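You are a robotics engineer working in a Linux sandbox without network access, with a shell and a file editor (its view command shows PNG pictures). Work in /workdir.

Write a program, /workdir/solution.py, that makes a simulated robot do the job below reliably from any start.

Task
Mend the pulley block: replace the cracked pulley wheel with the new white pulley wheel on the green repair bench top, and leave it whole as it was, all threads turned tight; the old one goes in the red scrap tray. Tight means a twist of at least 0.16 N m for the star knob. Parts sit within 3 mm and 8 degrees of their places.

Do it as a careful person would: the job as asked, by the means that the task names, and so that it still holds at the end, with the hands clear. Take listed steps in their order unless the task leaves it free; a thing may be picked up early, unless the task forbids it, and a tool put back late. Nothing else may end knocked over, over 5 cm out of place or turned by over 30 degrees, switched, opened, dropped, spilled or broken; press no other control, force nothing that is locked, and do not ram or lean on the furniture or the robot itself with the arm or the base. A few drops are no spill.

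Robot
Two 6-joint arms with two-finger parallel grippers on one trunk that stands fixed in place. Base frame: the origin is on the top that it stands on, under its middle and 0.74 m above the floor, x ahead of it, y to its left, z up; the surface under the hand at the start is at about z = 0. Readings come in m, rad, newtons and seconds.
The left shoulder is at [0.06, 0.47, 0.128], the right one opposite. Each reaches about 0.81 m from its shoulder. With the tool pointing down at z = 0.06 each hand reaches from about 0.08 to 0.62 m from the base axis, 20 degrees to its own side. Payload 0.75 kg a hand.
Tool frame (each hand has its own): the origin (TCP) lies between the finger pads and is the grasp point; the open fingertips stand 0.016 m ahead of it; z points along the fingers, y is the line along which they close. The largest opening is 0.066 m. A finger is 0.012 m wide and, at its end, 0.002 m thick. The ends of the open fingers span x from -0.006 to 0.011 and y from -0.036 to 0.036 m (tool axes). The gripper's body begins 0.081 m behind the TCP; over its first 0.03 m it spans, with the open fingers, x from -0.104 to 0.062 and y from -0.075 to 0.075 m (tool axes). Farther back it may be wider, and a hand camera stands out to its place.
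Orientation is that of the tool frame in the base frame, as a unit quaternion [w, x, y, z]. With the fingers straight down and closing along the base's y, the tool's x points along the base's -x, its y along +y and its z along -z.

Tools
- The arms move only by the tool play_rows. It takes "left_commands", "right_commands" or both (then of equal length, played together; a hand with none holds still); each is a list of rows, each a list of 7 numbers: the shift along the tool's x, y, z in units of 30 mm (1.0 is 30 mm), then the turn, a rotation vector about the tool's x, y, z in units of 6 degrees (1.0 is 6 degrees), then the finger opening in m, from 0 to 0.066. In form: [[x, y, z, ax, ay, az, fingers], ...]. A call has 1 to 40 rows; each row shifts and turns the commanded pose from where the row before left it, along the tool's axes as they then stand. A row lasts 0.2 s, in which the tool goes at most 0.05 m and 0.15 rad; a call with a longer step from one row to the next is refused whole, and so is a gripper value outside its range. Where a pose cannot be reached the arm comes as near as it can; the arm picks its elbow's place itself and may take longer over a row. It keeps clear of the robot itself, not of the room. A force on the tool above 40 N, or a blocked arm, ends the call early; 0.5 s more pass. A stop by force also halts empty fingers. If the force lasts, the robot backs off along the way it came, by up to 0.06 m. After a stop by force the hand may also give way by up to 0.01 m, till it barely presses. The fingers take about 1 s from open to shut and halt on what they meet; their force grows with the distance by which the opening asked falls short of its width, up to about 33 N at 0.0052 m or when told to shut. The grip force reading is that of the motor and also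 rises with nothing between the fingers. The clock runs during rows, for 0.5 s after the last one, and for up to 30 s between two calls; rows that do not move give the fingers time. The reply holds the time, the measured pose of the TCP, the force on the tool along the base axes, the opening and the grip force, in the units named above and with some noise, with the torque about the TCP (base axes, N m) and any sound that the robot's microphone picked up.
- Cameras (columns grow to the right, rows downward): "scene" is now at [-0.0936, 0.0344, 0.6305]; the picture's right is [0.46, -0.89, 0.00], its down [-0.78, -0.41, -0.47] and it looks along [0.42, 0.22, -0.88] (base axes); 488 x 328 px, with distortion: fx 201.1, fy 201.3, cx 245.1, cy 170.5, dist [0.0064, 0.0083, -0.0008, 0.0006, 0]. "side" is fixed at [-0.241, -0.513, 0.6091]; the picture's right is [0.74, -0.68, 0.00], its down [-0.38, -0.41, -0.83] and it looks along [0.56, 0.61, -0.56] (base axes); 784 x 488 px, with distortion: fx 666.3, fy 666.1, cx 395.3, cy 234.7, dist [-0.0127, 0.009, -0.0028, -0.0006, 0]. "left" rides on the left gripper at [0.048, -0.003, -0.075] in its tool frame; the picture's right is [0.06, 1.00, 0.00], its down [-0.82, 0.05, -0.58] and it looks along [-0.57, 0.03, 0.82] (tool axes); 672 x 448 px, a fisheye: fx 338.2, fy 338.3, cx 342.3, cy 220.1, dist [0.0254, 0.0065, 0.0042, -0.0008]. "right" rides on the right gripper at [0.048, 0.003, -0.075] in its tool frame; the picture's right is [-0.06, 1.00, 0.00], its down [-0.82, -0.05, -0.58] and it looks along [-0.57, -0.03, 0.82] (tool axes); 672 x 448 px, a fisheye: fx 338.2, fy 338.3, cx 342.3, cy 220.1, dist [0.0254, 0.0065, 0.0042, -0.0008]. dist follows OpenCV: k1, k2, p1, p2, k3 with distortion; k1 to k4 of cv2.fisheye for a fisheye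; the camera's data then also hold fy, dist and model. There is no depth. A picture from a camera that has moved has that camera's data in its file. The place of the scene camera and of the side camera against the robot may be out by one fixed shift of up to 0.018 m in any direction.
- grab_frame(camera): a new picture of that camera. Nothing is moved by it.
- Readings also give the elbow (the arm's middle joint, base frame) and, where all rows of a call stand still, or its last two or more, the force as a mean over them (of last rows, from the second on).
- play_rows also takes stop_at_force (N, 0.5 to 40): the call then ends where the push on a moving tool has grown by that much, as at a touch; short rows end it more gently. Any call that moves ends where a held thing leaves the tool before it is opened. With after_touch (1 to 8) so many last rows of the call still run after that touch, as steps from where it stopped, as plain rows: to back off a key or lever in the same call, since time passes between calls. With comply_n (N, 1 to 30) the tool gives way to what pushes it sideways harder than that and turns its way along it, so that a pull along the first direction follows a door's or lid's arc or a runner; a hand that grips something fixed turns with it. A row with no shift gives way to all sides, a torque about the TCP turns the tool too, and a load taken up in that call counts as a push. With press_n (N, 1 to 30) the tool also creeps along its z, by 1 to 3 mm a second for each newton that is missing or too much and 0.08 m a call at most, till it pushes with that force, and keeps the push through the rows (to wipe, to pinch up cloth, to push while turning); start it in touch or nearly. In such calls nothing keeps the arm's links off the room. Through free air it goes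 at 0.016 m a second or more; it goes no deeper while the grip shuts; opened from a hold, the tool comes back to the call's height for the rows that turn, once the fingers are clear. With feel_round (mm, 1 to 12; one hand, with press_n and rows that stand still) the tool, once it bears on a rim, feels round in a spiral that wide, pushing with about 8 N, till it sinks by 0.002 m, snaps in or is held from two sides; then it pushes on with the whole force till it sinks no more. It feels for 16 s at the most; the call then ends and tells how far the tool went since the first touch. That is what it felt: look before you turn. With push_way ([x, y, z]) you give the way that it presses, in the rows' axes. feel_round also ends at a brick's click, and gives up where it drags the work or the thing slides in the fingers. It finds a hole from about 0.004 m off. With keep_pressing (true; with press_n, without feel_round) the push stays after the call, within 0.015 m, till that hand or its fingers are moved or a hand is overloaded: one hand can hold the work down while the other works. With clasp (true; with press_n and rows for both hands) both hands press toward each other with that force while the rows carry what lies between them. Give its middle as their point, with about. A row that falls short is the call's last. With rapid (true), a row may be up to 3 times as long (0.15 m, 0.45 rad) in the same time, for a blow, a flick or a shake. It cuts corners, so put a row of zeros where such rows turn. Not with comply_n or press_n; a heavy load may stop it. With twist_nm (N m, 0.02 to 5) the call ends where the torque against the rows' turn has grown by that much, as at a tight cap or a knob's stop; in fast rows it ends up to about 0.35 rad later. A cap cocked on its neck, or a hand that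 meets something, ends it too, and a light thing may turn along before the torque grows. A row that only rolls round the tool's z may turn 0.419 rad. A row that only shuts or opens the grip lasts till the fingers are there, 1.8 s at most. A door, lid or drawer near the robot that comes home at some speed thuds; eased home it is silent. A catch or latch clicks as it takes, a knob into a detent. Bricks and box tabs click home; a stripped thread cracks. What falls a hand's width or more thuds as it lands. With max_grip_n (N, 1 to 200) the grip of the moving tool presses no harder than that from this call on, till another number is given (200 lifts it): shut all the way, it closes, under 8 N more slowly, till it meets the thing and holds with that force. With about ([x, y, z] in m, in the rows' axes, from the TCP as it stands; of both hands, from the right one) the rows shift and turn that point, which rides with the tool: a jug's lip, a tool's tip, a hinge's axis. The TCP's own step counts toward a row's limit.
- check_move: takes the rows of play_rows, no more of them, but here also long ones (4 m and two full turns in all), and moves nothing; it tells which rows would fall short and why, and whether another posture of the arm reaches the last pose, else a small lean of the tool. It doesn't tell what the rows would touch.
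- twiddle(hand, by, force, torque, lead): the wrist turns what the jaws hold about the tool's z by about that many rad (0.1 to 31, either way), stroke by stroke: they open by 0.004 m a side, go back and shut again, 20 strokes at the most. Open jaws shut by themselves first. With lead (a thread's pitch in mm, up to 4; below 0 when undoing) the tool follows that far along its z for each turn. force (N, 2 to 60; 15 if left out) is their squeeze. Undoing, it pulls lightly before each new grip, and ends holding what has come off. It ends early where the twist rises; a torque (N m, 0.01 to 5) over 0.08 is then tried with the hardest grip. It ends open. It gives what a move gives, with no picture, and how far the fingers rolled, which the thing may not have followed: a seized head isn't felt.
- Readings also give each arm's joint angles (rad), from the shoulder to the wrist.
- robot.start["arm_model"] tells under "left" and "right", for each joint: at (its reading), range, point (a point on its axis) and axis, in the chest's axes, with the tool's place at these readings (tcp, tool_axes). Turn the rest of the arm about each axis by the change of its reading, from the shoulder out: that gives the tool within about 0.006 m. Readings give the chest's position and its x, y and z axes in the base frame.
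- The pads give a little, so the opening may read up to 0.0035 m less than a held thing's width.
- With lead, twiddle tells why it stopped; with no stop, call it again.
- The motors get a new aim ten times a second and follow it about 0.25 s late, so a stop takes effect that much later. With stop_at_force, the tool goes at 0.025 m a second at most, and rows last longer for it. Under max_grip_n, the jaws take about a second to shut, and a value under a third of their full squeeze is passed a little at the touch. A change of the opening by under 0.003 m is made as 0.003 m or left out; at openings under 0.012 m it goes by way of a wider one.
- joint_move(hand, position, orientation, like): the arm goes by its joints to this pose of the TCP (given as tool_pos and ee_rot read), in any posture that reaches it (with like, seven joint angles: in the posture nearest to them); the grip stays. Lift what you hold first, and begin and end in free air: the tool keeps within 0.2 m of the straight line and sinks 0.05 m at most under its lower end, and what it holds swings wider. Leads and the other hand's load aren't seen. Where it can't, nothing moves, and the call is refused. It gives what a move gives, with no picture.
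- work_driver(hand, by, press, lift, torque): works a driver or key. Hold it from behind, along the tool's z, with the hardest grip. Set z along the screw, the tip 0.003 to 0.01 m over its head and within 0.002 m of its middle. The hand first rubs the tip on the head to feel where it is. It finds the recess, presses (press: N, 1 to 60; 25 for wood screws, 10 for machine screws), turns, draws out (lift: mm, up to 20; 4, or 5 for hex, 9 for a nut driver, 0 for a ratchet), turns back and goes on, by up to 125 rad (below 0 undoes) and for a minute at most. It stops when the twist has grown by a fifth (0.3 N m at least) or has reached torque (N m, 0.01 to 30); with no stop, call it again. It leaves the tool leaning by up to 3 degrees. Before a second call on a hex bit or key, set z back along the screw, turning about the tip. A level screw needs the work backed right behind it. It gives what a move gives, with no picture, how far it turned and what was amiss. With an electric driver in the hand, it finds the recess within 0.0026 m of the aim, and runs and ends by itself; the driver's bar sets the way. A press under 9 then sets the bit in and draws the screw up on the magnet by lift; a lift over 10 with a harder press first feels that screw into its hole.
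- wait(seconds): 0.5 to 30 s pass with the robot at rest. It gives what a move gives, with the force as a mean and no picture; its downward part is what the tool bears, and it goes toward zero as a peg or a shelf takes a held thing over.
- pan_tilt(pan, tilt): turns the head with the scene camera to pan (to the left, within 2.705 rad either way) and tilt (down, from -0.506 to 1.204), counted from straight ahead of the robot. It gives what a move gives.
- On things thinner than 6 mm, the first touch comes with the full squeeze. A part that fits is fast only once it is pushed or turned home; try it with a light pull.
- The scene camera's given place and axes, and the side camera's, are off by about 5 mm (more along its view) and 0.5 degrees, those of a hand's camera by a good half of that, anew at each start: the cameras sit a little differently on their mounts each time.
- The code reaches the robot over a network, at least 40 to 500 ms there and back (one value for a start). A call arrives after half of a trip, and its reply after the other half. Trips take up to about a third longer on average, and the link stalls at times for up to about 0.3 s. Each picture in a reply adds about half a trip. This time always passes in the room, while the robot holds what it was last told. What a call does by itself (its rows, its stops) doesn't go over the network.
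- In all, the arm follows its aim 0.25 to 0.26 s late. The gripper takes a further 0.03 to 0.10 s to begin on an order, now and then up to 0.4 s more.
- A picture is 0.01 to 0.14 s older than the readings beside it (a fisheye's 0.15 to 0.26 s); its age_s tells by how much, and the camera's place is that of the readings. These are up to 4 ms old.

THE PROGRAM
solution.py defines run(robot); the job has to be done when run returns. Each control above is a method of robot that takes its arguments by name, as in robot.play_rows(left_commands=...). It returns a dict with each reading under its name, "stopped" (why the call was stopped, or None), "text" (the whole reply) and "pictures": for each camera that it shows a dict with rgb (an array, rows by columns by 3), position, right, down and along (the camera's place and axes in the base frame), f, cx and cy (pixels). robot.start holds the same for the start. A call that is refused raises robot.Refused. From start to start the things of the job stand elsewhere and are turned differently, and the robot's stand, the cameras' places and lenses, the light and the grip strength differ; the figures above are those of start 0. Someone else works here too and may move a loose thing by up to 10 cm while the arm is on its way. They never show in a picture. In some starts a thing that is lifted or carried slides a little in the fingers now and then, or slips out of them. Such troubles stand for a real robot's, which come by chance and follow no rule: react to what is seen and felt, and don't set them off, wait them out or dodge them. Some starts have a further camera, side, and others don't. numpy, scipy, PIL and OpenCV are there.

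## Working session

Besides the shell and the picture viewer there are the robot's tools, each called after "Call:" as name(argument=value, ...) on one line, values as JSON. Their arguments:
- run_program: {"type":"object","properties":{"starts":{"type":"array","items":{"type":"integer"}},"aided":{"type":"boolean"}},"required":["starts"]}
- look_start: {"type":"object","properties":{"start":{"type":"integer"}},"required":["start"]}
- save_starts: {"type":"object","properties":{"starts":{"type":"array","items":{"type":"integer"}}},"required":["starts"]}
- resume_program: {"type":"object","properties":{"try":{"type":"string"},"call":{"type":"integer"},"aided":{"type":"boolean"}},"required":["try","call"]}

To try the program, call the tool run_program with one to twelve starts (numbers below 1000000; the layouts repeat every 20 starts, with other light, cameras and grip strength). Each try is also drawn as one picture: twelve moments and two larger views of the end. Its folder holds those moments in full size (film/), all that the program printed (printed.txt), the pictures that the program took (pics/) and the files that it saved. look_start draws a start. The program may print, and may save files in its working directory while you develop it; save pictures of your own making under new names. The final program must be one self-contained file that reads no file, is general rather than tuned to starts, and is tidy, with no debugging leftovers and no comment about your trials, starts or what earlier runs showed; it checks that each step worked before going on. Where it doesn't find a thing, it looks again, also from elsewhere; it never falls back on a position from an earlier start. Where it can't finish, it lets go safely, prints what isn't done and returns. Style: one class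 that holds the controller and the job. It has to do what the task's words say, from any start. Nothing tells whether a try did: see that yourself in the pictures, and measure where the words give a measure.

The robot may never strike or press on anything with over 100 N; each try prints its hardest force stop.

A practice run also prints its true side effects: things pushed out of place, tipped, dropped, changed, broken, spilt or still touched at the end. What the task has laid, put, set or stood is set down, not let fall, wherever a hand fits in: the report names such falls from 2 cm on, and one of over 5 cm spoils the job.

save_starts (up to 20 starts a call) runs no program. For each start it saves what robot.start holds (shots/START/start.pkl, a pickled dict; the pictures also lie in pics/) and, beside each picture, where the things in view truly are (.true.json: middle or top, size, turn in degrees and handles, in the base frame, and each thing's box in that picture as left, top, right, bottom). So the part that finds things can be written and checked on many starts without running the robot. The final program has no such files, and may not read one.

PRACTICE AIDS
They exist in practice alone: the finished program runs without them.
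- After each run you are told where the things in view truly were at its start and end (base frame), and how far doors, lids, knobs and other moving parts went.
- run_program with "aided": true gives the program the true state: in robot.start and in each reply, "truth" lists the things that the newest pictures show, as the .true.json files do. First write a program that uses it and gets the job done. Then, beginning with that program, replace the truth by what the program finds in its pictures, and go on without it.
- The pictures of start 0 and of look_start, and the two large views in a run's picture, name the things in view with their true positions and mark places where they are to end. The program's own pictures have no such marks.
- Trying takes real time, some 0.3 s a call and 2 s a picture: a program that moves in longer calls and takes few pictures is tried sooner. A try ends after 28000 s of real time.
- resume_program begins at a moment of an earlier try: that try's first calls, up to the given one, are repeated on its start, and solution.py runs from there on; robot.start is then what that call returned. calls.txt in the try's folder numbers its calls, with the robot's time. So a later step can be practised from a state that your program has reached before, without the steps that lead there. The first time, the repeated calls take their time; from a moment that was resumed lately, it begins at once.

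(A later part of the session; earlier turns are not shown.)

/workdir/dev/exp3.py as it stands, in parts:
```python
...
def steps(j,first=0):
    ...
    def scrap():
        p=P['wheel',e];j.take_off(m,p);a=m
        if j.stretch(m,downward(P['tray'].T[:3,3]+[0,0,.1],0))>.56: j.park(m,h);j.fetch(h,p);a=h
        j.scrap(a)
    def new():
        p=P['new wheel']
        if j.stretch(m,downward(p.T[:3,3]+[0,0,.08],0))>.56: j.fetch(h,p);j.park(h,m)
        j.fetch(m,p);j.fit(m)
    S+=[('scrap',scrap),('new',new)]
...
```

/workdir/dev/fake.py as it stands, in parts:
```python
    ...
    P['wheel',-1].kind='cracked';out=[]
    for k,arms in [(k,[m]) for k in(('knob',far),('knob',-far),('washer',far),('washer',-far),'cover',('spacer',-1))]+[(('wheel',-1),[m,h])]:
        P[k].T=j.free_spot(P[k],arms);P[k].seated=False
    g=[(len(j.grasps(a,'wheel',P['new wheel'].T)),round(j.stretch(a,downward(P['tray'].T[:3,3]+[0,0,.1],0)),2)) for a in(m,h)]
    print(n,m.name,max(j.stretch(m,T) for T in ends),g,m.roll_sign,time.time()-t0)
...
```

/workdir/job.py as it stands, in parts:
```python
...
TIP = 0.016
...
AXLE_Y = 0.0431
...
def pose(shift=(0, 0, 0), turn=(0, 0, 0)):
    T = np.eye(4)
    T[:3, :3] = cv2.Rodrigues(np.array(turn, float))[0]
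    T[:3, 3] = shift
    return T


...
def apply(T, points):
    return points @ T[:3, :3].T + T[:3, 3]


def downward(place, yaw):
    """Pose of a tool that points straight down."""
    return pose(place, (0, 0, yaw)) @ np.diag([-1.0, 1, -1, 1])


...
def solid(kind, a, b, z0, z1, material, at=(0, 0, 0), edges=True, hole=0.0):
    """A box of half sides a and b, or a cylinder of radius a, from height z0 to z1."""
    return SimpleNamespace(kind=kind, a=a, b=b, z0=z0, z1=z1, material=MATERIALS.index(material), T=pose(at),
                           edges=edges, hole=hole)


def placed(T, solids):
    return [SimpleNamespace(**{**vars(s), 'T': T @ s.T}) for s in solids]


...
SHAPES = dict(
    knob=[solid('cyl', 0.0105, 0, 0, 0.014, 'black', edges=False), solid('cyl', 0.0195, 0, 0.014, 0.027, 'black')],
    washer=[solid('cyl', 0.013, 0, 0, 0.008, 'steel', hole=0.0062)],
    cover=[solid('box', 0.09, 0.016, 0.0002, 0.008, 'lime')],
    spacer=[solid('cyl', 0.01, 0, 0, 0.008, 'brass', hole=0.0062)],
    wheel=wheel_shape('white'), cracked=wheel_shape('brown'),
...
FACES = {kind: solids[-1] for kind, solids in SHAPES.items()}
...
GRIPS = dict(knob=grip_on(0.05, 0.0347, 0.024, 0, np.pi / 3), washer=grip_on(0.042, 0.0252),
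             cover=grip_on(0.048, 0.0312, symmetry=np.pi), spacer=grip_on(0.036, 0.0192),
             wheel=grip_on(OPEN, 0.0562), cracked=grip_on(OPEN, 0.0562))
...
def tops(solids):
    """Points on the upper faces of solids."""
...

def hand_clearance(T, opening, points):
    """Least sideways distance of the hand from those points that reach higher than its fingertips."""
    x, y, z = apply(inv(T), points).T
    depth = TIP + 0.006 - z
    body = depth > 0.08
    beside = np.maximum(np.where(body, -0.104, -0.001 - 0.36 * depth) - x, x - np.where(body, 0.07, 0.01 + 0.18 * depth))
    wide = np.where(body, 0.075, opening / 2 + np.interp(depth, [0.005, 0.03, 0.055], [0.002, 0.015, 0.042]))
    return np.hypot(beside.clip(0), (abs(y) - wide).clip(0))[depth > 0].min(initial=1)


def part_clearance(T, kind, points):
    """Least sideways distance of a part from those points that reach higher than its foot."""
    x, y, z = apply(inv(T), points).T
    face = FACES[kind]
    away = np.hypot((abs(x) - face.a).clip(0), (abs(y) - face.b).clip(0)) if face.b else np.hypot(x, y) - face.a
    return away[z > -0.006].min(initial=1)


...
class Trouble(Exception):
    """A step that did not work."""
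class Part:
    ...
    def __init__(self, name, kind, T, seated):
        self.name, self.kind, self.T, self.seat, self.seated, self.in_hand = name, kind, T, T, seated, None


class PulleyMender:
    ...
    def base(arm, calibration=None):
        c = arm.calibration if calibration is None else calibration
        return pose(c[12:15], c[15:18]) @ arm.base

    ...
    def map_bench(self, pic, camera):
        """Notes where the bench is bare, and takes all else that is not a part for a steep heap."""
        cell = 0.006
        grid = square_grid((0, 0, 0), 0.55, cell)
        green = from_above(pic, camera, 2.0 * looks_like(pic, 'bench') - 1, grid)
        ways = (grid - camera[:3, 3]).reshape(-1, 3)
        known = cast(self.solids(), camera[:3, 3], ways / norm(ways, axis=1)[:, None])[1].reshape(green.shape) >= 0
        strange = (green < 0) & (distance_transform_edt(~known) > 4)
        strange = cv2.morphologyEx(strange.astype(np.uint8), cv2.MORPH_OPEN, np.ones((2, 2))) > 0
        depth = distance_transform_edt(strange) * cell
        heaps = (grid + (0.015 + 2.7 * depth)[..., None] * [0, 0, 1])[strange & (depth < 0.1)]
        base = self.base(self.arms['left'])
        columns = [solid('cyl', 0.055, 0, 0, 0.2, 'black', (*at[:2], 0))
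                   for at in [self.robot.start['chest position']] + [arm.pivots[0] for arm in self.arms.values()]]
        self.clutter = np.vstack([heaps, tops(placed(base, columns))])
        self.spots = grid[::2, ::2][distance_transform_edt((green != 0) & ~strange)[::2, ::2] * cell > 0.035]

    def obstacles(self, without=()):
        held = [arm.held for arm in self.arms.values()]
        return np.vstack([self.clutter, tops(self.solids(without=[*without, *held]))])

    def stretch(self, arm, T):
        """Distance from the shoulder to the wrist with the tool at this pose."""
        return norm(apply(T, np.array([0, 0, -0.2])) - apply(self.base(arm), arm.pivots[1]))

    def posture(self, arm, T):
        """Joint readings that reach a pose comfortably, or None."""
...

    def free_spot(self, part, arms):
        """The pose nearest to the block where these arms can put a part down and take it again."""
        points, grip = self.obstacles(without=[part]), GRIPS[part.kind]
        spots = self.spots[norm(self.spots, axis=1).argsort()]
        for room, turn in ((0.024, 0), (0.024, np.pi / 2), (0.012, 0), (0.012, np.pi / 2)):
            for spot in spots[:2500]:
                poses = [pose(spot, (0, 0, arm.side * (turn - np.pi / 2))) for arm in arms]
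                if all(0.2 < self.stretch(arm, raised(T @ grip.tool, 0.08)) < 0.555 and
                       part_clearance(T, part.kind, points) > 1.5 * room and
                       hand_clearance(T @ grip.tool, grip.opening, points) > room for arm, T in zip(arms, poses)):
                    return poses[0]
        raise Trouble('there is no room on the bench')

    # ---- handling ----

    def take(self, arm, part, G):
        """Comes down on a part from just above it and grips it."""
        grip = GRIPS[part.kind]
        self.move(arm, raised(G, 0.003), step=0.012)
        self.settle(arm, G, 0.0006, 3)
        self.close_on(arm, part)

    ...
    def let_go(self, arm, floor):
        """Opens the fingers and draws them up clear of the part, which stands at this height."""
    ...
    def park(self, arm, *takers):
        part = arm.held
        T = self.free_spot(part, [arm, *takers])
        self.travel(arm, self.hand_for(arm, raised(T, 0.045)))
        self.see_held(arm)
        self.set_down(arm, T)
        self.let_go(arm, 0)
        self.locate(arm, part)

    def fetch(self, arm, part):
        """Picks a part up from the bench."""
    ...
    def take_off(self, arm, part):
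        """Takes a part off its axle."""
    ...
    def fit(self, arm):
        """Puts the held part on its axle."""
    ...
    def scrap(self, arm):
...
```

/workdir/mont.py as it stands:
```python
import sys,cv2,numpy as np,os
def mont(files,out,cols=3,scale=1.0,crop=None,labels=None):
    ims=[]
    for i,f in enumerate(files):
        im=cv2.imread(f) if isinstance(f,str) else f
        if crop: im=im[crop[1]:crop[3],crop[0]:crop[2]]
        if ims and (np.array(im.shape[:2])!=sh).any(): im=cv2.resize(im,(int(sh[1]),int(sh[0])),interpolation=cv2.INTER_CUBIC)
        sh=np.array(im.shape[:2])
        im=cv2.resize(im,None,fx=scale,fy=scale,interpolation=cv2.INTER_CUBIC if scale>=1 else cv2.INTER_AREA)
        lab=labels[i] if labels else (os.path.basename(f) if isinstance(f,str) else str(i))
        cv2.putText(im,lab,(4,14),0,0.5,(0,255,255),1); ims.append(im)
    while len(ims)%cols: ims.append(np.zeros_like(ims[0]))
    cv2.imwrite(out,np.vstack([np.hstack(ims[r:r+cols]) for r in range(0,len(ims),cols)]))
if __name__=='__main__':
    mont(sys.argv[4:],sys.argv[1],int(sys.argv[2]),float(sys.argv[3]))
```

View /workdir/view/a.png

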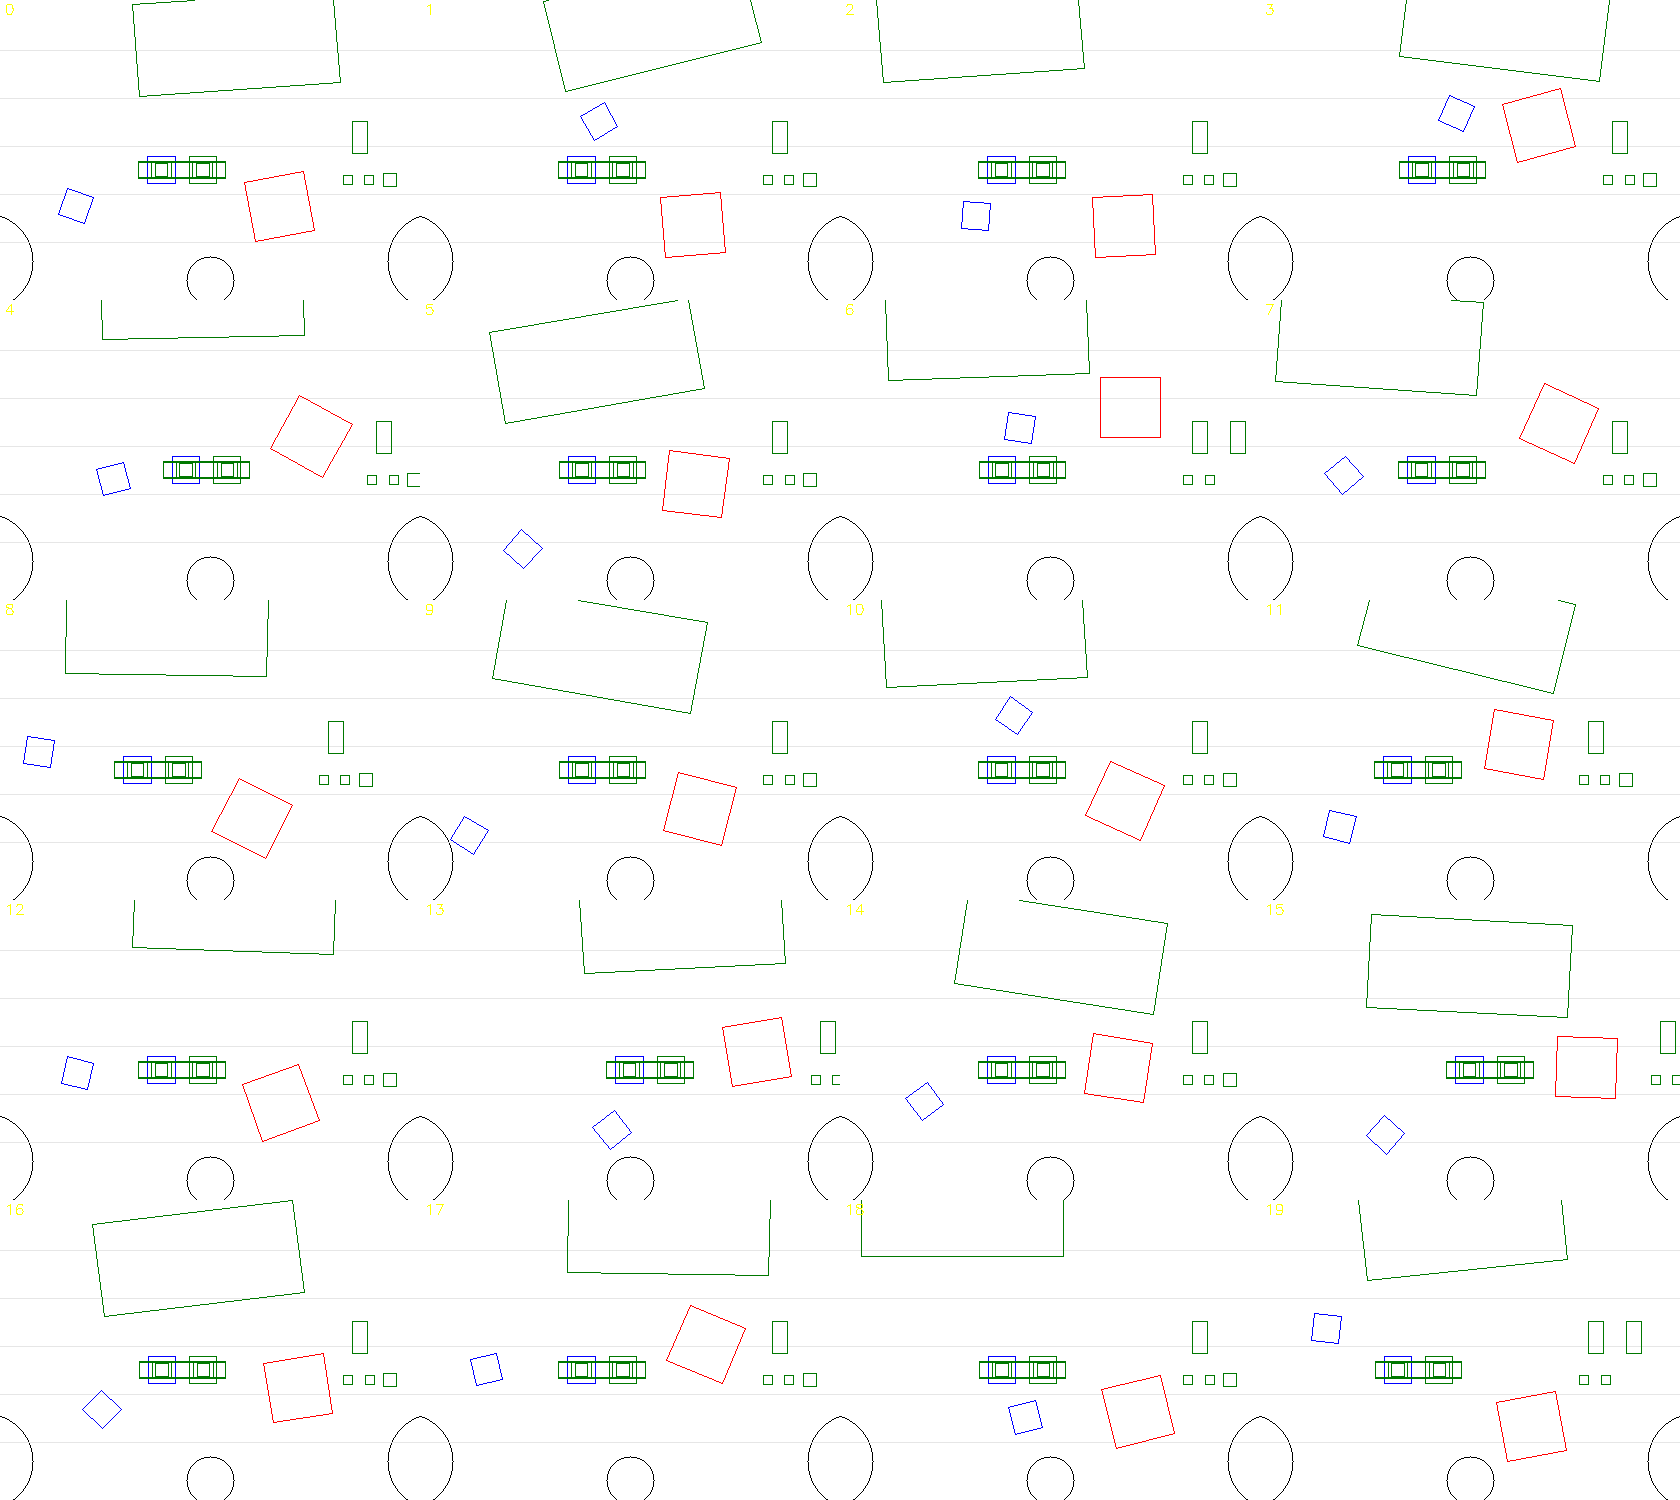

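```bash
cd /workdir; python3 - <<'E'
s=open('job.py').read()
a=s.index("    def free_spot(");b=s.index("    # ---- handling")
s=s[:a]+'''    def free_spot(self, part, arms):
        """A pose near the block where these arms can put a part down and take it again. What both arms reach
        is kept for handing things over."""
        points, grip = self.obstacles(without=[part]), GRIPS[part.kind]
        spans = np.array([norm(self.spots[:, :2] - apply(self.base(arm), arm.pivots[0])[:2], axis=1)
                          for arm in self.arms.values()])
        own = spans[[arm in arms for arm in self.arms.values()]]
        cost = norm(self.spots, axis=1) + (len(arms) == 1) * (spans.max(0) < 0.57 + FACES[part.kind].a)
        order = cost.argsort()
        spots = self.spots[order[((own > 0.2) & (own < 0.55))[:, order].all(0)]]
        for room, turn in ((0.022, 0), (0.022, np.pi / 2), (0.01, 0), (0.01, np.pi / 2)):
            for spot in spots:
                near = points[abs(points - spot)[:, :2].max(1) < 0.16]
                poses = [pose(spot, (0, 0, arm.side * (turn - np.pi / 2))) for arm in arms]
                if all(part_clearance(T, part.kind, near) > 1.5 * room and
                       hand_clearance(T @ grip.tool, grip.opening, near) > room for T in poses):
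                    return poses[0]
        raise Trouble('there is no room on the bench')

'''+s[b:]
s=s.replace("own = spans[[arm in arms for arm in self.arms.values()]]","own = spans[[name in [arm.name for arm in arms] for name in self.arms]]")
open('job.py','w').write(s)
s=open('dev/exp3.py').read()
s=s.replace("p=P['wheel',e];j.take_off(m,p);a=m\n        if j.stretch(m,downward(P['tray'].T[:3,3]+[0,0,.1],0))>.56: j.park(m,h);j.fetch(h,p);a=h","p=P['wheel',e];a=min((m,h),key=lambda a:j.stretch(a,P['tray'].T@downward((0,0,.1),0)))\n        if j.stretch(a,downward((0,e*AXLE_Y,.13),0))>.575: j.take_off(m,p);j.park(m,h);j.fetch(h,p)\n        else: j.take_off(a,p)")
open('dev/exp3.py','w').write(s)
E
cd dev; rm ../view/a.png; python3 fake.py 0 2 4 8 9 10 11 13 15 16 18 19
```

```text
0 left 0.5277528594942841 [(17, np.float64(0.65)), (0, np.float64(0.39))] -1.0 1.4618821144104004
2 left 0.5231880751664031 [(17, np.float64(0.64)), (0, np.float64(0.38))] -1.0 1.4813392162322998
4 left 0.5745746391155927 [(17, np.float64(0.75)), (0, np.float64(0.41))] -1.0 0.7472660541534424
8 left 0.46926805037342567 [(17, np.float64(0.57)), (0, np.float64(0.45))] -1.0 1.0108489990234375Traceback (most recent call last):
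  File "/workdir/dev/fake.py", line 17, in <module>
    P[k].T=j.free_spot(P[k],arms);P[k].seated=False
           ~~~~~~~~~~~^^^^^^^^^^^
  File "/workdir/job.py", line 812, in free_spot
    raise Trouble('there is no room on the bench')
job.Trouble: there is no room on the bench
```

View /workdir/view/a.png

```text
The path /workdir/view/a.png does not exist. Please provide a valid path.
```

```bash
cd /workdir/dev; python3 - <<'E'
s=open('fake.py').read()
s=s.replace("        P[k].T=j.free_spot(P[k],arms);P[k].seated=False","        try: P[k].T=j.free_spot(P[k],arms);P[k].seated=False\n        except Trouble: print('no room',k)").replace("round(j.stretch(a,downward(P['tray'].T[:3,3]+[0,0,.1],0)),2)","round(float(j.stretch(a,downward(P['tray'].T[:3,3]+[0,0,.1],0))),2)")
open('fake.py','w').write(s)
E
python3 fake.py 0 2 4 8 9 10 11 13 15 16 18 19
```

```text
0 left 0.5277528594942841 [(17, 0.65), (0, 0.39)] -1.0 1.4228127002716064
2 left 0.5231880751664031 [(17, 0.64), (0, 0.38)] -1.0 1.453963041305542
4 left 0.5745746391155927 [(17, 0.75), (0, 0.41)] -1.0 0.7172205448150635
8 left 0.46926805037342567 [(17, 0.57), (0, 0.45)] -1.0 0.99112868309021
no room ('wheel', -1)
9 left 0.5357203152113854 [(16, 0.66), (0, 0.37)] -1.0 1.4419729709625244
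10 left 0.5265843545478404 [(16, 0.66), (0, 0.38)] -1.0 1.1364514827728271
11 left 0.4910016267767012 [(16, 0.66), (0, 0.46)] -1.0 1.2035257816314697
13 right 0.5597466880250853 [(16, 0.36), (17, 0.79)] 1.0 1.0363683700561523
15 right 0.5461158667365734 [(0, 0.35), (17, 0.75)] 1.0 3.3036158084869385
no room ('wheel', -1)
16 left 0.5380193047095221 [(16, 0.7), (0, 0.36)] -1.0 1.6938190460205078
no room ('wheel', -1)
18 left 0.5302013718010294 [(17, 0.68), (17, 0.35)] -1.0 1.3463642597198486
no room ('wheel', -1)
19 left 0.48777633791929614 [(17, 0.63), (0, 0.39)] -1.0 1.4744057655334473
```

View /workdir/view/a.png

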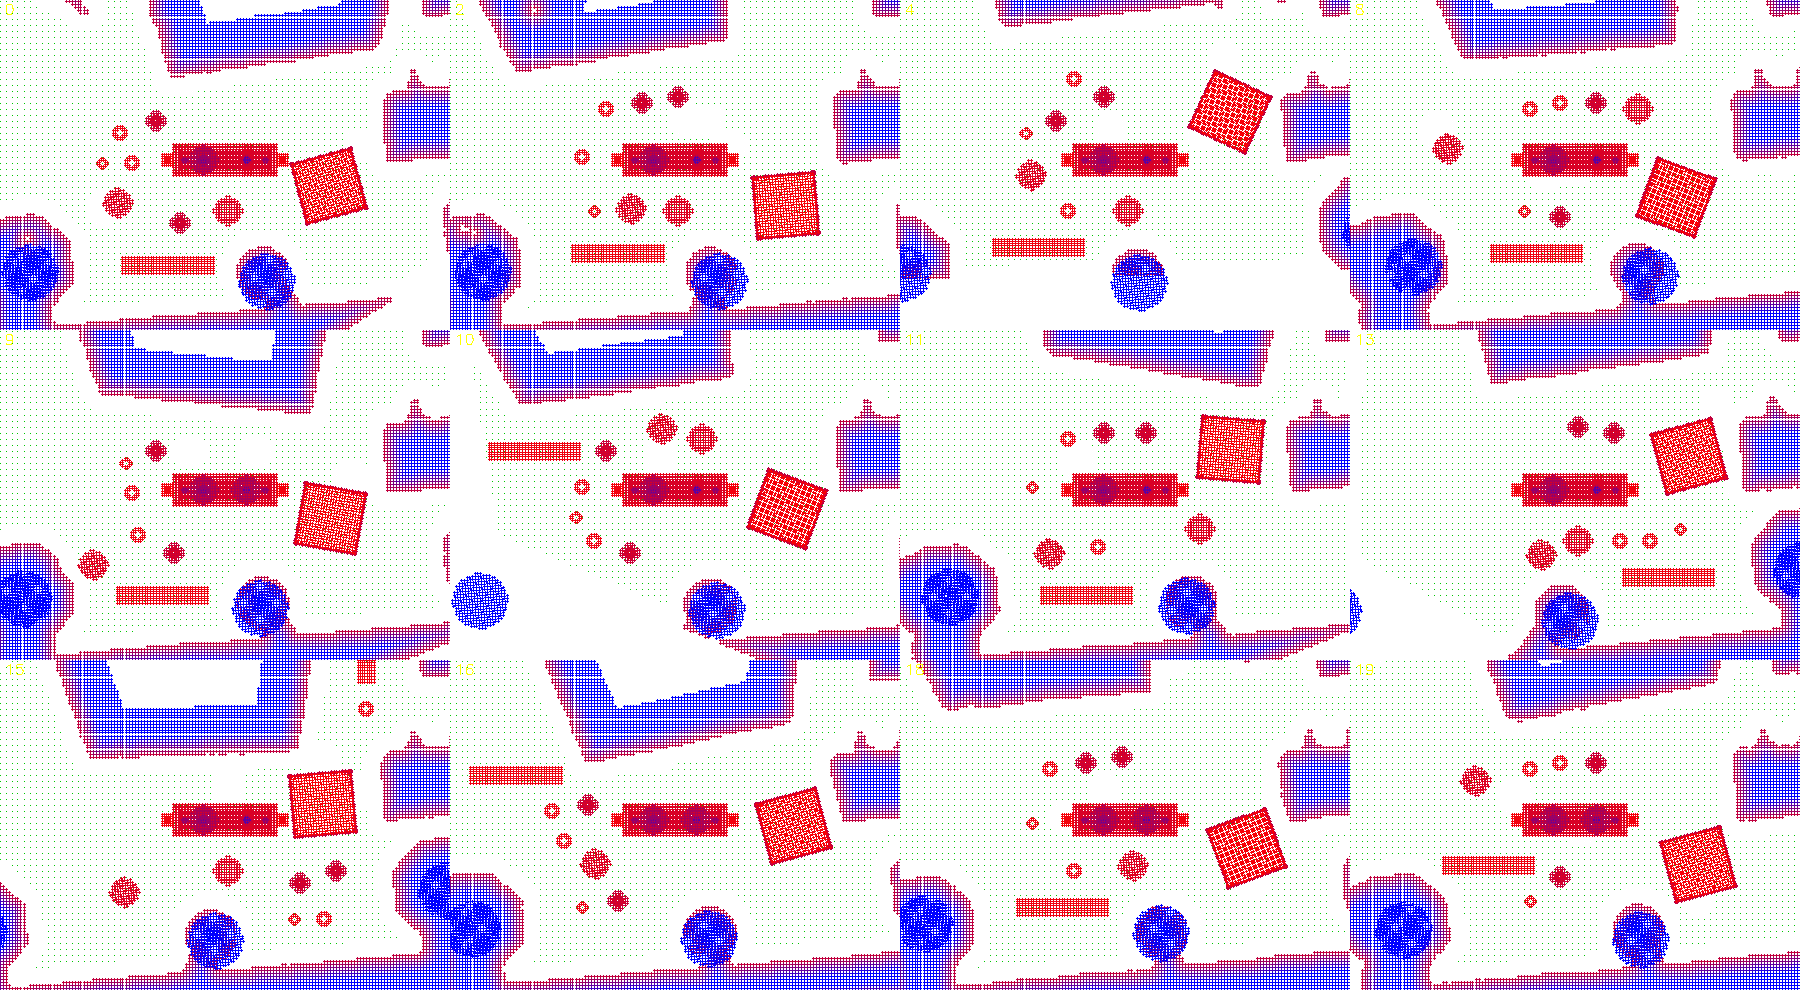

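```bash
cd /workdir; python3 - <<'E'
s=open('job.py').read()
a=s.index("        for room, turn in ((0.022, 0)");b=s.index("        raise Trouble('there is no room")
s=s[:a]+'''        for room in (0.02, 0.01):
            for spot in spots:
                near = points[abs(points - spot)[:, :2].max(1) < 0.16]
                poses = [next((T for T in (pose(spot, (0, 0, arm.side * np.radians(turn))) for turn in (-90, -45, 0, -135))
                               if part_clearance(T, part.kind, near) > 1.6 * room
                               and hand_clearance(T @ grip.tool, grip.opening, near) > room
                               and self.posture(arm, T @ grip.tool) is not None), None) for arm in arms]
                if all(T is not None for T in poses):
                    return poses[0]
'''+s[b:]
a=s.index("def hand_clearance(");b=s.index("def part_clearance(")
s=s[:a]+'''def hand_clearance(T, opening, points):
    """Least sideways distance of the hand from those points that reach higher than its fingertips."""
    x, y, z = apply(inv(T), points).T
    up = TIP + 0.006 - z
    fingers = opening / 2 + np.interp(up, [0.005, 0.03, 0.055], [0.002, 0.015, 0.042])
    boxes = ((0, -0.001 - 0.36 * up.clip(0, 0.1), 0.01 + 0.18 * up.clip(0, 0.1), fingers),
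             (0.076, 0.02, 0.075, 0.025), (0.094, -0.104, 0.062, 0.075))
    return min(np.hypot(np.maximum(back - x, x - front).clip(0), (abs(y) - side).clip(0))[up > foot].min(initial=1)
               for foot, back, front, side in boxes)


'''+s[b:]
s=s.replace("solid('cyl', 0.055, 0, 0, 0.2, 'black'","solid('cyl', 0.05, 0, 0, 0.2, 'black'").replace("np.hypot(x, y) - face.a\n","np.hypot(x, y) - face.a\n")
s=s.replace("spans.max(0) < 0.57 + FACES[part.kind].a)","spans.max(0) < 0.57 + FACES[part.kind].a) * 0.12")
open('job.py','w').write(s)
E
cd dev; rm ../view/a.png; python3 fake.py 1 2 4 8 9 10 11 13 15 16 18 19
```

```text
1 left 0.5355857780282272 [(17, 0.64), (0, 0.38)] -1.0 1.5530462265014648
2 left 0.5231880751664031 [(17, 0.64), (0, 0.38)] -1.0 1.3386292457580566
4 left 0.5745746391155927 [(17, 0.75), (0, 0.41)] -1.0 0.7244763374328613
8 left 0.46926805037342567 [(17, 0.57), (0, 0.45)] -1.0 1.157442569732666
9 left 0.5357203152113854 [(16, 0.66), (0, 0.37)] -1.0 1.4397938251495361
10 left 0.5265843545478404 [(16, 0.66), (0, 0.38)] -1.0 1.1099178791046143
11 left 0.4910016267767012 [(16, 0.66), (0, 0.46)] -1.0 0.9506618976593018
13 right 0.5597466880250853 [(16, 0.36), (17, 0.79)] 1.0 1.0452406406402588
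no room ('wheel', -1)
15 right 0.5461158667365734 [(0, 0.35), (17, 0.75)] 1.0 2.1961922645568848
16 left 0.5380193047095221 [(16, 0.7), (0, 0.36)] -1.0 1.7189583778381348
18 left 0.5302013718010294 [(17, 0.68), (17, 0.35)] -1.0 1.1277680397033691
19 left 0.48777633791929614 [(17, 0.63), (0, 0.39)] -1.0 1.2796199321746826
```

View /workdir/view/a.png

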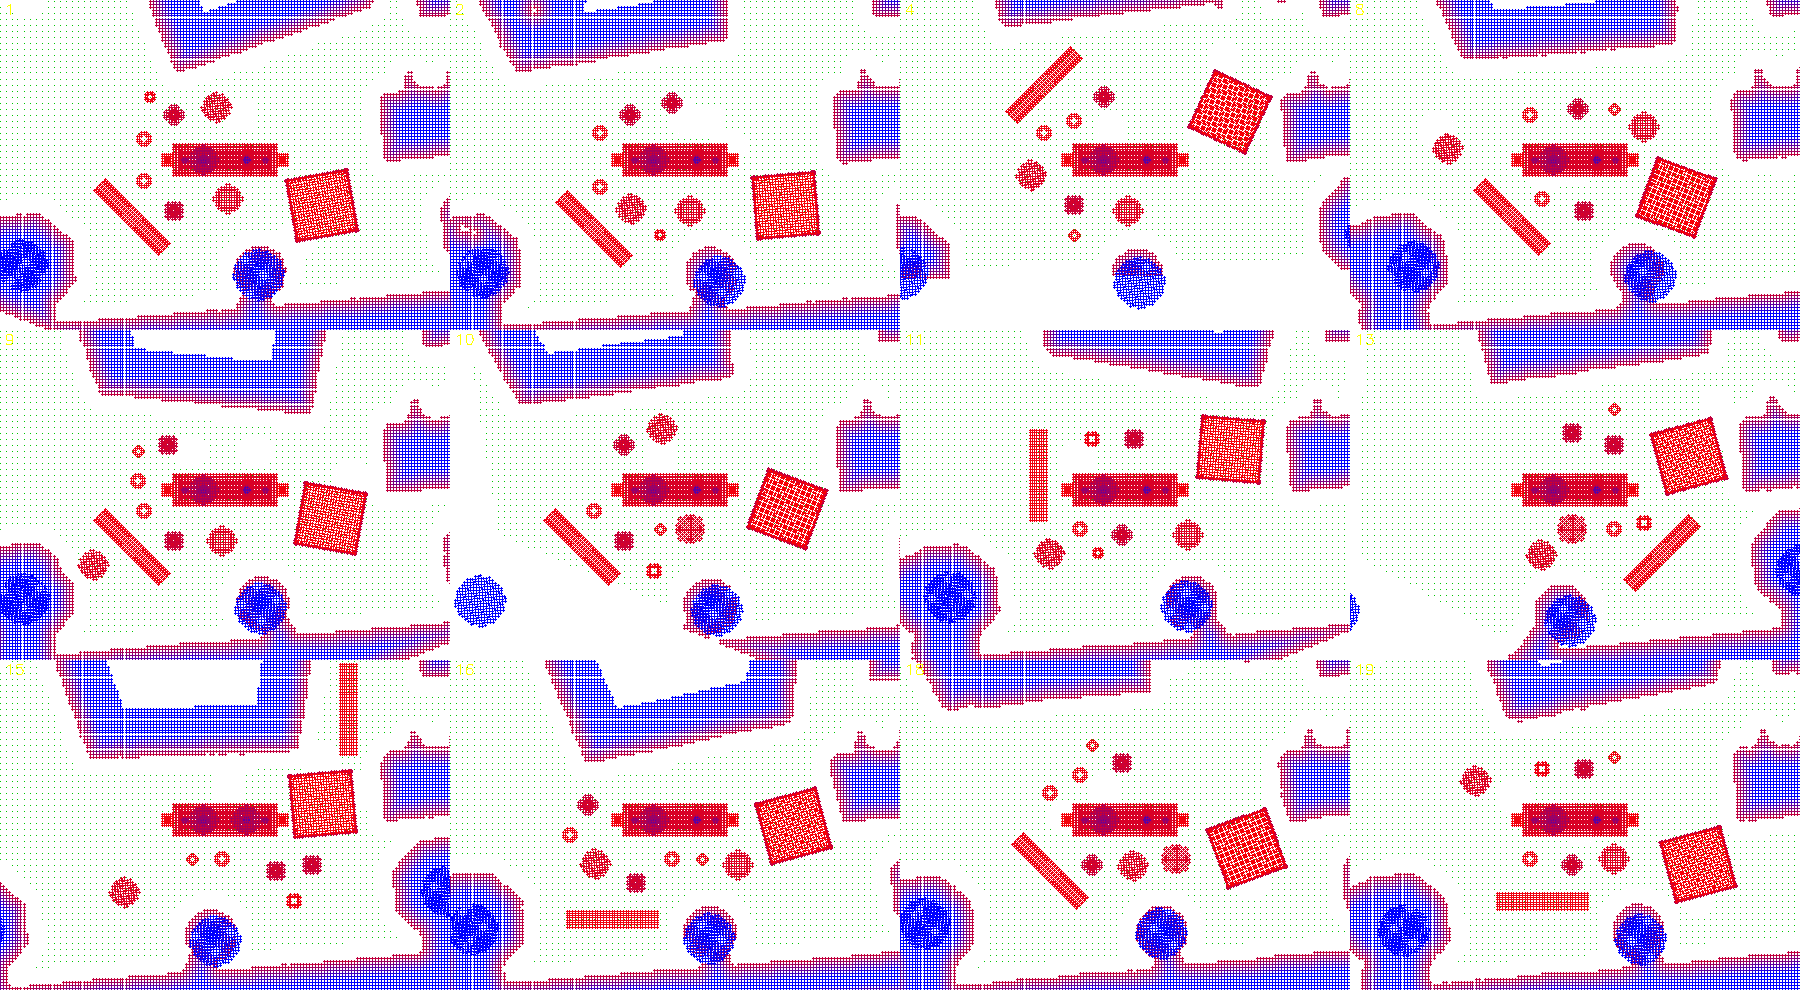

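```bash
cd /workdir; python3 - <<'E'
s=open('job.py').read()
s=s.replace('''        points, grip = self.obstacles(without=[part]), GRIPS[part.kind]
        spans =''','''        kept = [tops(placed(p.spot, SHAPES[p.kind])) for p in self.parts.values() if p.spot is not None and p is not part]
        points, grip = np.vstack([self.obstacles(without=[part]), *kept]), GRIPS[part.kind]
        spans =''')
s=s.replace('''        """A pose near the block where these arms can put a part down and take it again. What both arms reach
        is kept for handing things over."""''','''        """A pose near the block where these arms can put a part down and take it again."""''')
s=s.replace('''        cost = norm(self.spots, axis=1) + (len(arms) == 1) * (spans.max(0) < 0.57 + FACES[part.kind].a) * 0.12
        order = cost.argsort()
''','''        order = norm(self.spots - (0 if part.spot is None else part.spot[:3, 3]), axis=1).argsort()
''')
s=s.replace('''        spans = np.array([norm(self.spots[:, :2] - apply(self.base(arm), arm.pivots[0])[:2], axis=1)
                          for arm in self.arms.values()])
        own = spans[[name in [arm.name for arm in arms] for name in self.arms]]
''','''        spans = np.array([norm((self.spots - apply(self.base(arm), arm.pivots[0]))[:, :2], axis=1) for arm in arms])
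''').replace("((own > 0.2) & (own < 0.55))","((spans > 0.2) & (spans < 0.545))").replace("for room in (0.02, 0.01):","for room in (0.025, 0.017, 0.01):")
s=s.replace("self.name, self.kind, self.T, self.seat, self.seated, self.in_hand = name, kind, T, T, seated, None","self.name, self.kind, self.T, self.seat, self.seated = name, kind, T, T, seated\n        self.in_hand = self.spot = None")
s=s.replace("        self.let_go(arm, 0)\n","        self.let_go(arm, 0)\n        part.spot = None\n")
s+='''        self.plan_spots()

    def carrier(self, part, T):
        """The arm that reaches both a part and its goal, if there is one."""
        ends = [downward((*place[:2, 3], 0.13 if norm(place[:2, 3]) < 0.05 else 0.1), 0) for place in (part.T, T)]
        return next((arm for arm in (self.main, self.helper) if max(self.stretch(arm, end) for end in ends) < 0.58), None)

    def plan_spots(self):
        """Shares out the bench, to the hand-overs and the long cover plate first."""
        old, new = self.parts['wheel', self.end], self.parts['new wheel']
        for part, goal in ((old, self.parts['tray'].T), (new, new.seat)):
            if self.carrier(part, goal) is None:
                part.spot = self.free_spot(part, [self.main, self.helper])
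        for name in ('cover', ('knob', -1), ('knob', 1), ('washer', -1), ('washer', 1), ('spacer', self.end)):
            self.parts[name].spot = self.free_spot(self.parts[name], [self.main])
'''
open('job.py','w').write(s)
s=open('dev/fake.py').read()
s=s.replace("out=[]\n","j.main,j.helper,j.end=m,h,-1;P['new wheel'].seat=P['wheel',-1].seat;j.plan_spots()\n").replace("[(('wheel',-1),[m,h])]:","[(k,[m,h]) for k in(('wheel',-1),'new wheel') if P[k].spot is not None]:").replace("P[k].seated=False","P[k].seated=False;P[k].spot=None")
open('dev/fake.py','w').write(s)
s=open('dev/exp3.py').read()
a=s.index("        p=P['wheel',e];a=min");b=s.index("        j.scrap(a)")
s=s[:a]+"        p=P['wheel',e];a=j.carrier(p,P['tray'].T)\n        if a is None: j.take_off(m,p);j.park(m,h);j.fetch(h,p);a=h\n        else: j.take_off(a,p)\n"+s[b:]
s=s.replace("        if j.stretch(m,downward(p.T[:3,3]+[0,0,.08],0))>.56: j.fetch(h,p);j.park(h,m)\n        j.fetch(m,p);j.fit(m)","        a=j.carrier(p,p.seat)\n        if a is None: j.fetch(h,p);j.park(h,m);a=m\n        j.fetch(a,p);j.fit(a)")
open('dev/exp3.py','w').write(s)
E
cd dev; rm ../view/a.png; python3 fake.py 1 2 4 8 9 10 11 13 15 16 18 19
```

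```text
1 left 0.5355857780282272 [(17, 0.64), (0, 0.38)] -1.0 2.8479204177856445
2 left 0.5231880751664031 [(17, 0.64), (0, 0.38)] -1.0 2.4849555492401123
4 left 0.5745746391155927 [(17, 0.75), (0, 0.41)] -1.0 1.313053846359253
8 left 0.46926805037342567 [(17, 0.57), (0, 0.45)] -1.0 2.015981674194336
9 left 0.5357203152113854 [(16, 0.66), (0, 0.37)] -1.0 2.8813130855560303
10 left 0.5265843545478404 [(16, 0.66), (0, 0.38)] -1.0 2.147911787033081
11 left 0.4910016267767012 [(16, 0.66), (0, 0.46)] -1.0 2.5281784534454346
13 right 0.5597466880250853 [(16, 0.36), (17, 0.79)] 1.0 2.305898666381836Traceback (most recent call last):
  File "/workdir/dev/fake.py", line 15, in <module>
    P['wheel',-1].kind='cracked';j.main,j.helper,j.end=m,h,-1;P['new wheel'].seat=P['wheel',-1].seat;j.plan_spots()
                                                                                                     ~~~~~~~~~~~~^^
  File "/workdir/job.py", line 1027, in plan_spots
    part.spot = self.free_spot(part, [self.main, self.helper])
                ~~~~~~~~~~~~~~^^^^^^^^^^^^^^^^^^^^^^^^^^^^^^^^
  File "/workdir/job.py", line 813, in free_spot
    raise Trouble('there is no room on the bench')
job.Trouble: there is no room on the bench
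```

View /workdir/view/a.png

```text
The path /workdir/view/a.png does not exist. Please provide a valid path.
```

```bash
cd /workdir; python3 - <<'E'
s=open('job.py').read()
s=s.replace('''        points, grip = np.vstack([self.obstacles(without=[part]), *kept]), GRIPS[part.kind]
''','''        gone = [p for p in self.parts.values() if p is part or p.seated and p.kind == 'knob' != part.kind]
        points, grip = np.vstack([self.obstacles(without=gone), *kept]), GRIPS[part.kind]
''')
open('job.py','w').write(s)
E
cd dev; python3 fake.py 1 2 4 8 9 10 11 13 15 16 18 19
```

```text
1 left 0.5355857780282272 [(17, 0.64), (0, 0.38)] -1.0 2.5005853176116943
2 left 0.5231880751664031 [(17, 0.64), (0, 0.38)] -1.0 1.948880910873413
4 left 0.5745746391155927 [(17, 0.75), (0, 0.41)] -1.0 1.1802256107330322
8 left 0.46926805037342567 [(17, 0.57), (0, 0.45)] -1.0 1.8492498397827148
9 left 0.5357203152113854 [(16, 0.66), (0, 0.37)] -1.0 2.172734498977661
10 left 0.5265843545478404 [(16, 0.66), (0, 0.38)] -1.0 1.7206997871398926
11 left 0.4910016267767012 [(16, 0.66), (0, 0.46)] -1.0 2.4011576175689697
13 right 0.5597466880250853 [(16, 0.36), (17, 0.79)] 1.0 2.342102289199829
15 right 0.5461158667365734 [(17, 0.35), (17, 0.75)] 1.0 3.60353684425354
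16 left 0.5380193047095221 [(16, 0.7), (0, 0.36)] -1.0 2.5688209533691406
18 left 0.5302013718010294 [(17, 0.68), (17, 0.35)] -1.0 2.314061403274536
19 left 0.48777633791929614 [(17, 0.63), (0, 0.39)] -1.0 2.6350953578948975
```

View /workdir/view/a.png

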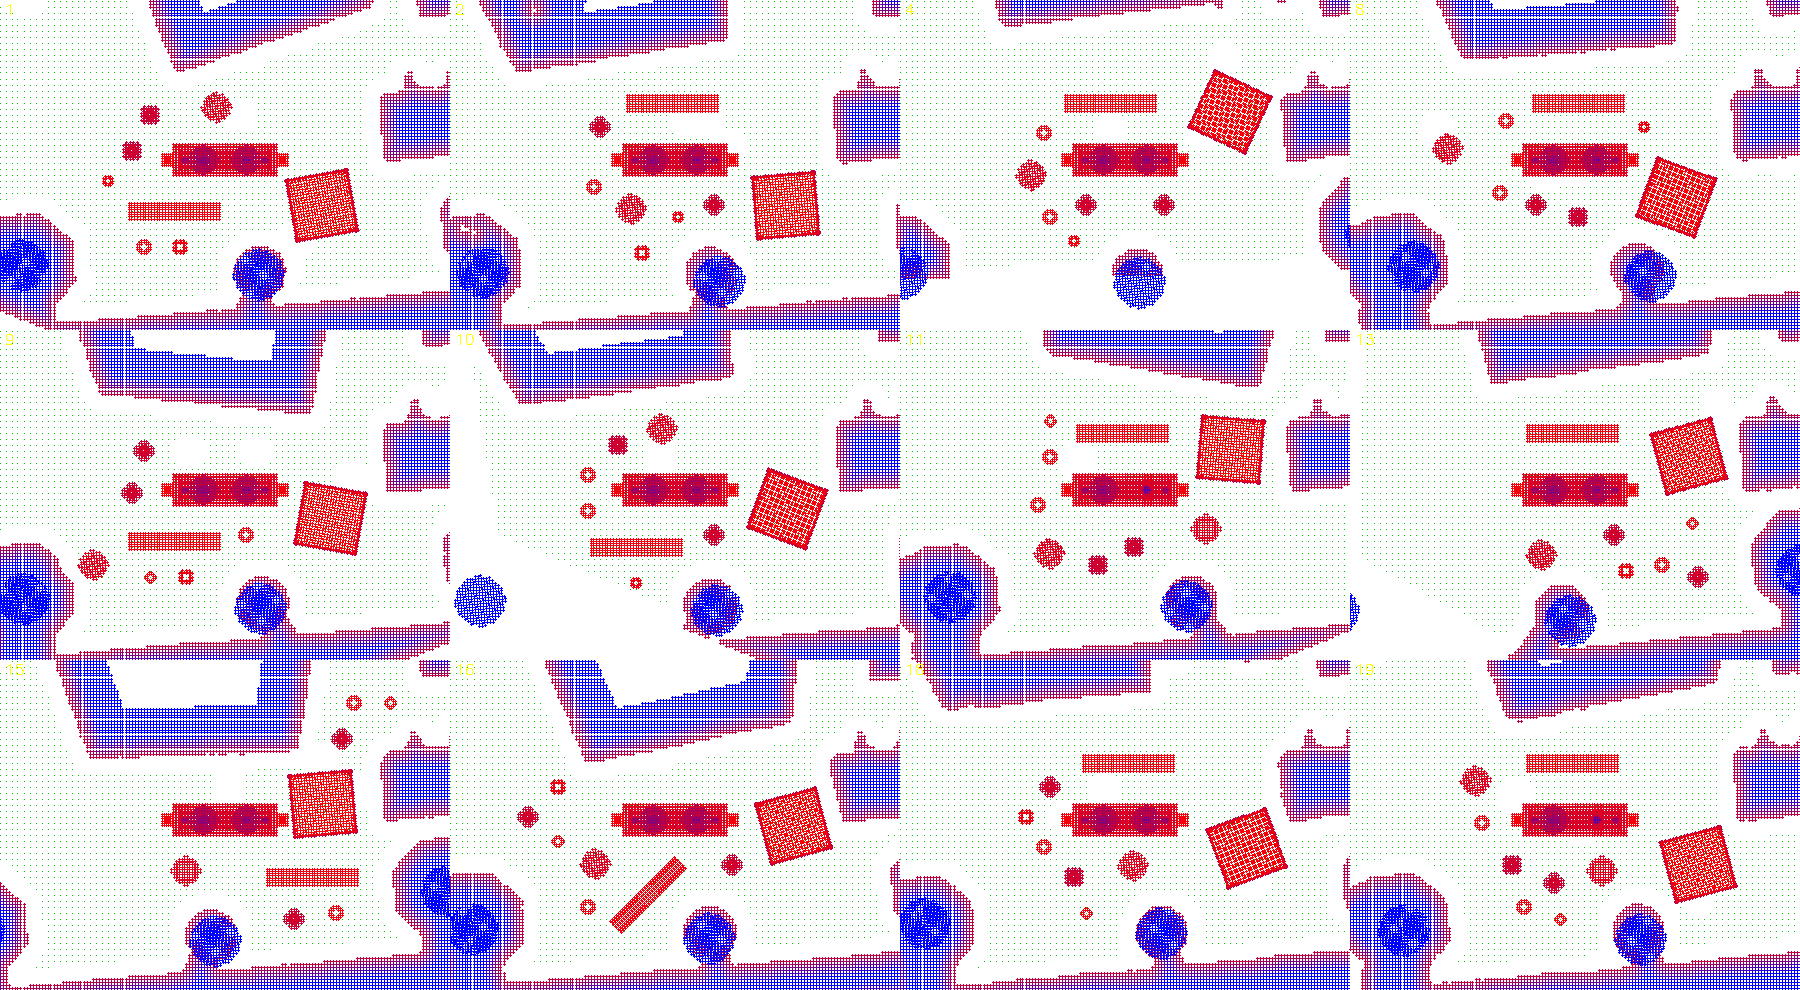

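```bash
cd /workdir; python3 - <<'E'
s=open('job.py').read()
s=s.replace('''        for room in (0.025, 0.017, 0.01):
            for spot in spots:''','''        for room, far in ((0.025, 0.26), (0.014, 0.28), (0.01, 0.5)):
            for spot in spots[norm(spots, axis=1) < far]:''')
open('job.py','w').write(s)
E
cd dev; python3 fake.py 15
```

```text
15 right 0.5461158667365734 [(17, 0.35), (17, 0.75)] 1.0 7.6112306118011475
```

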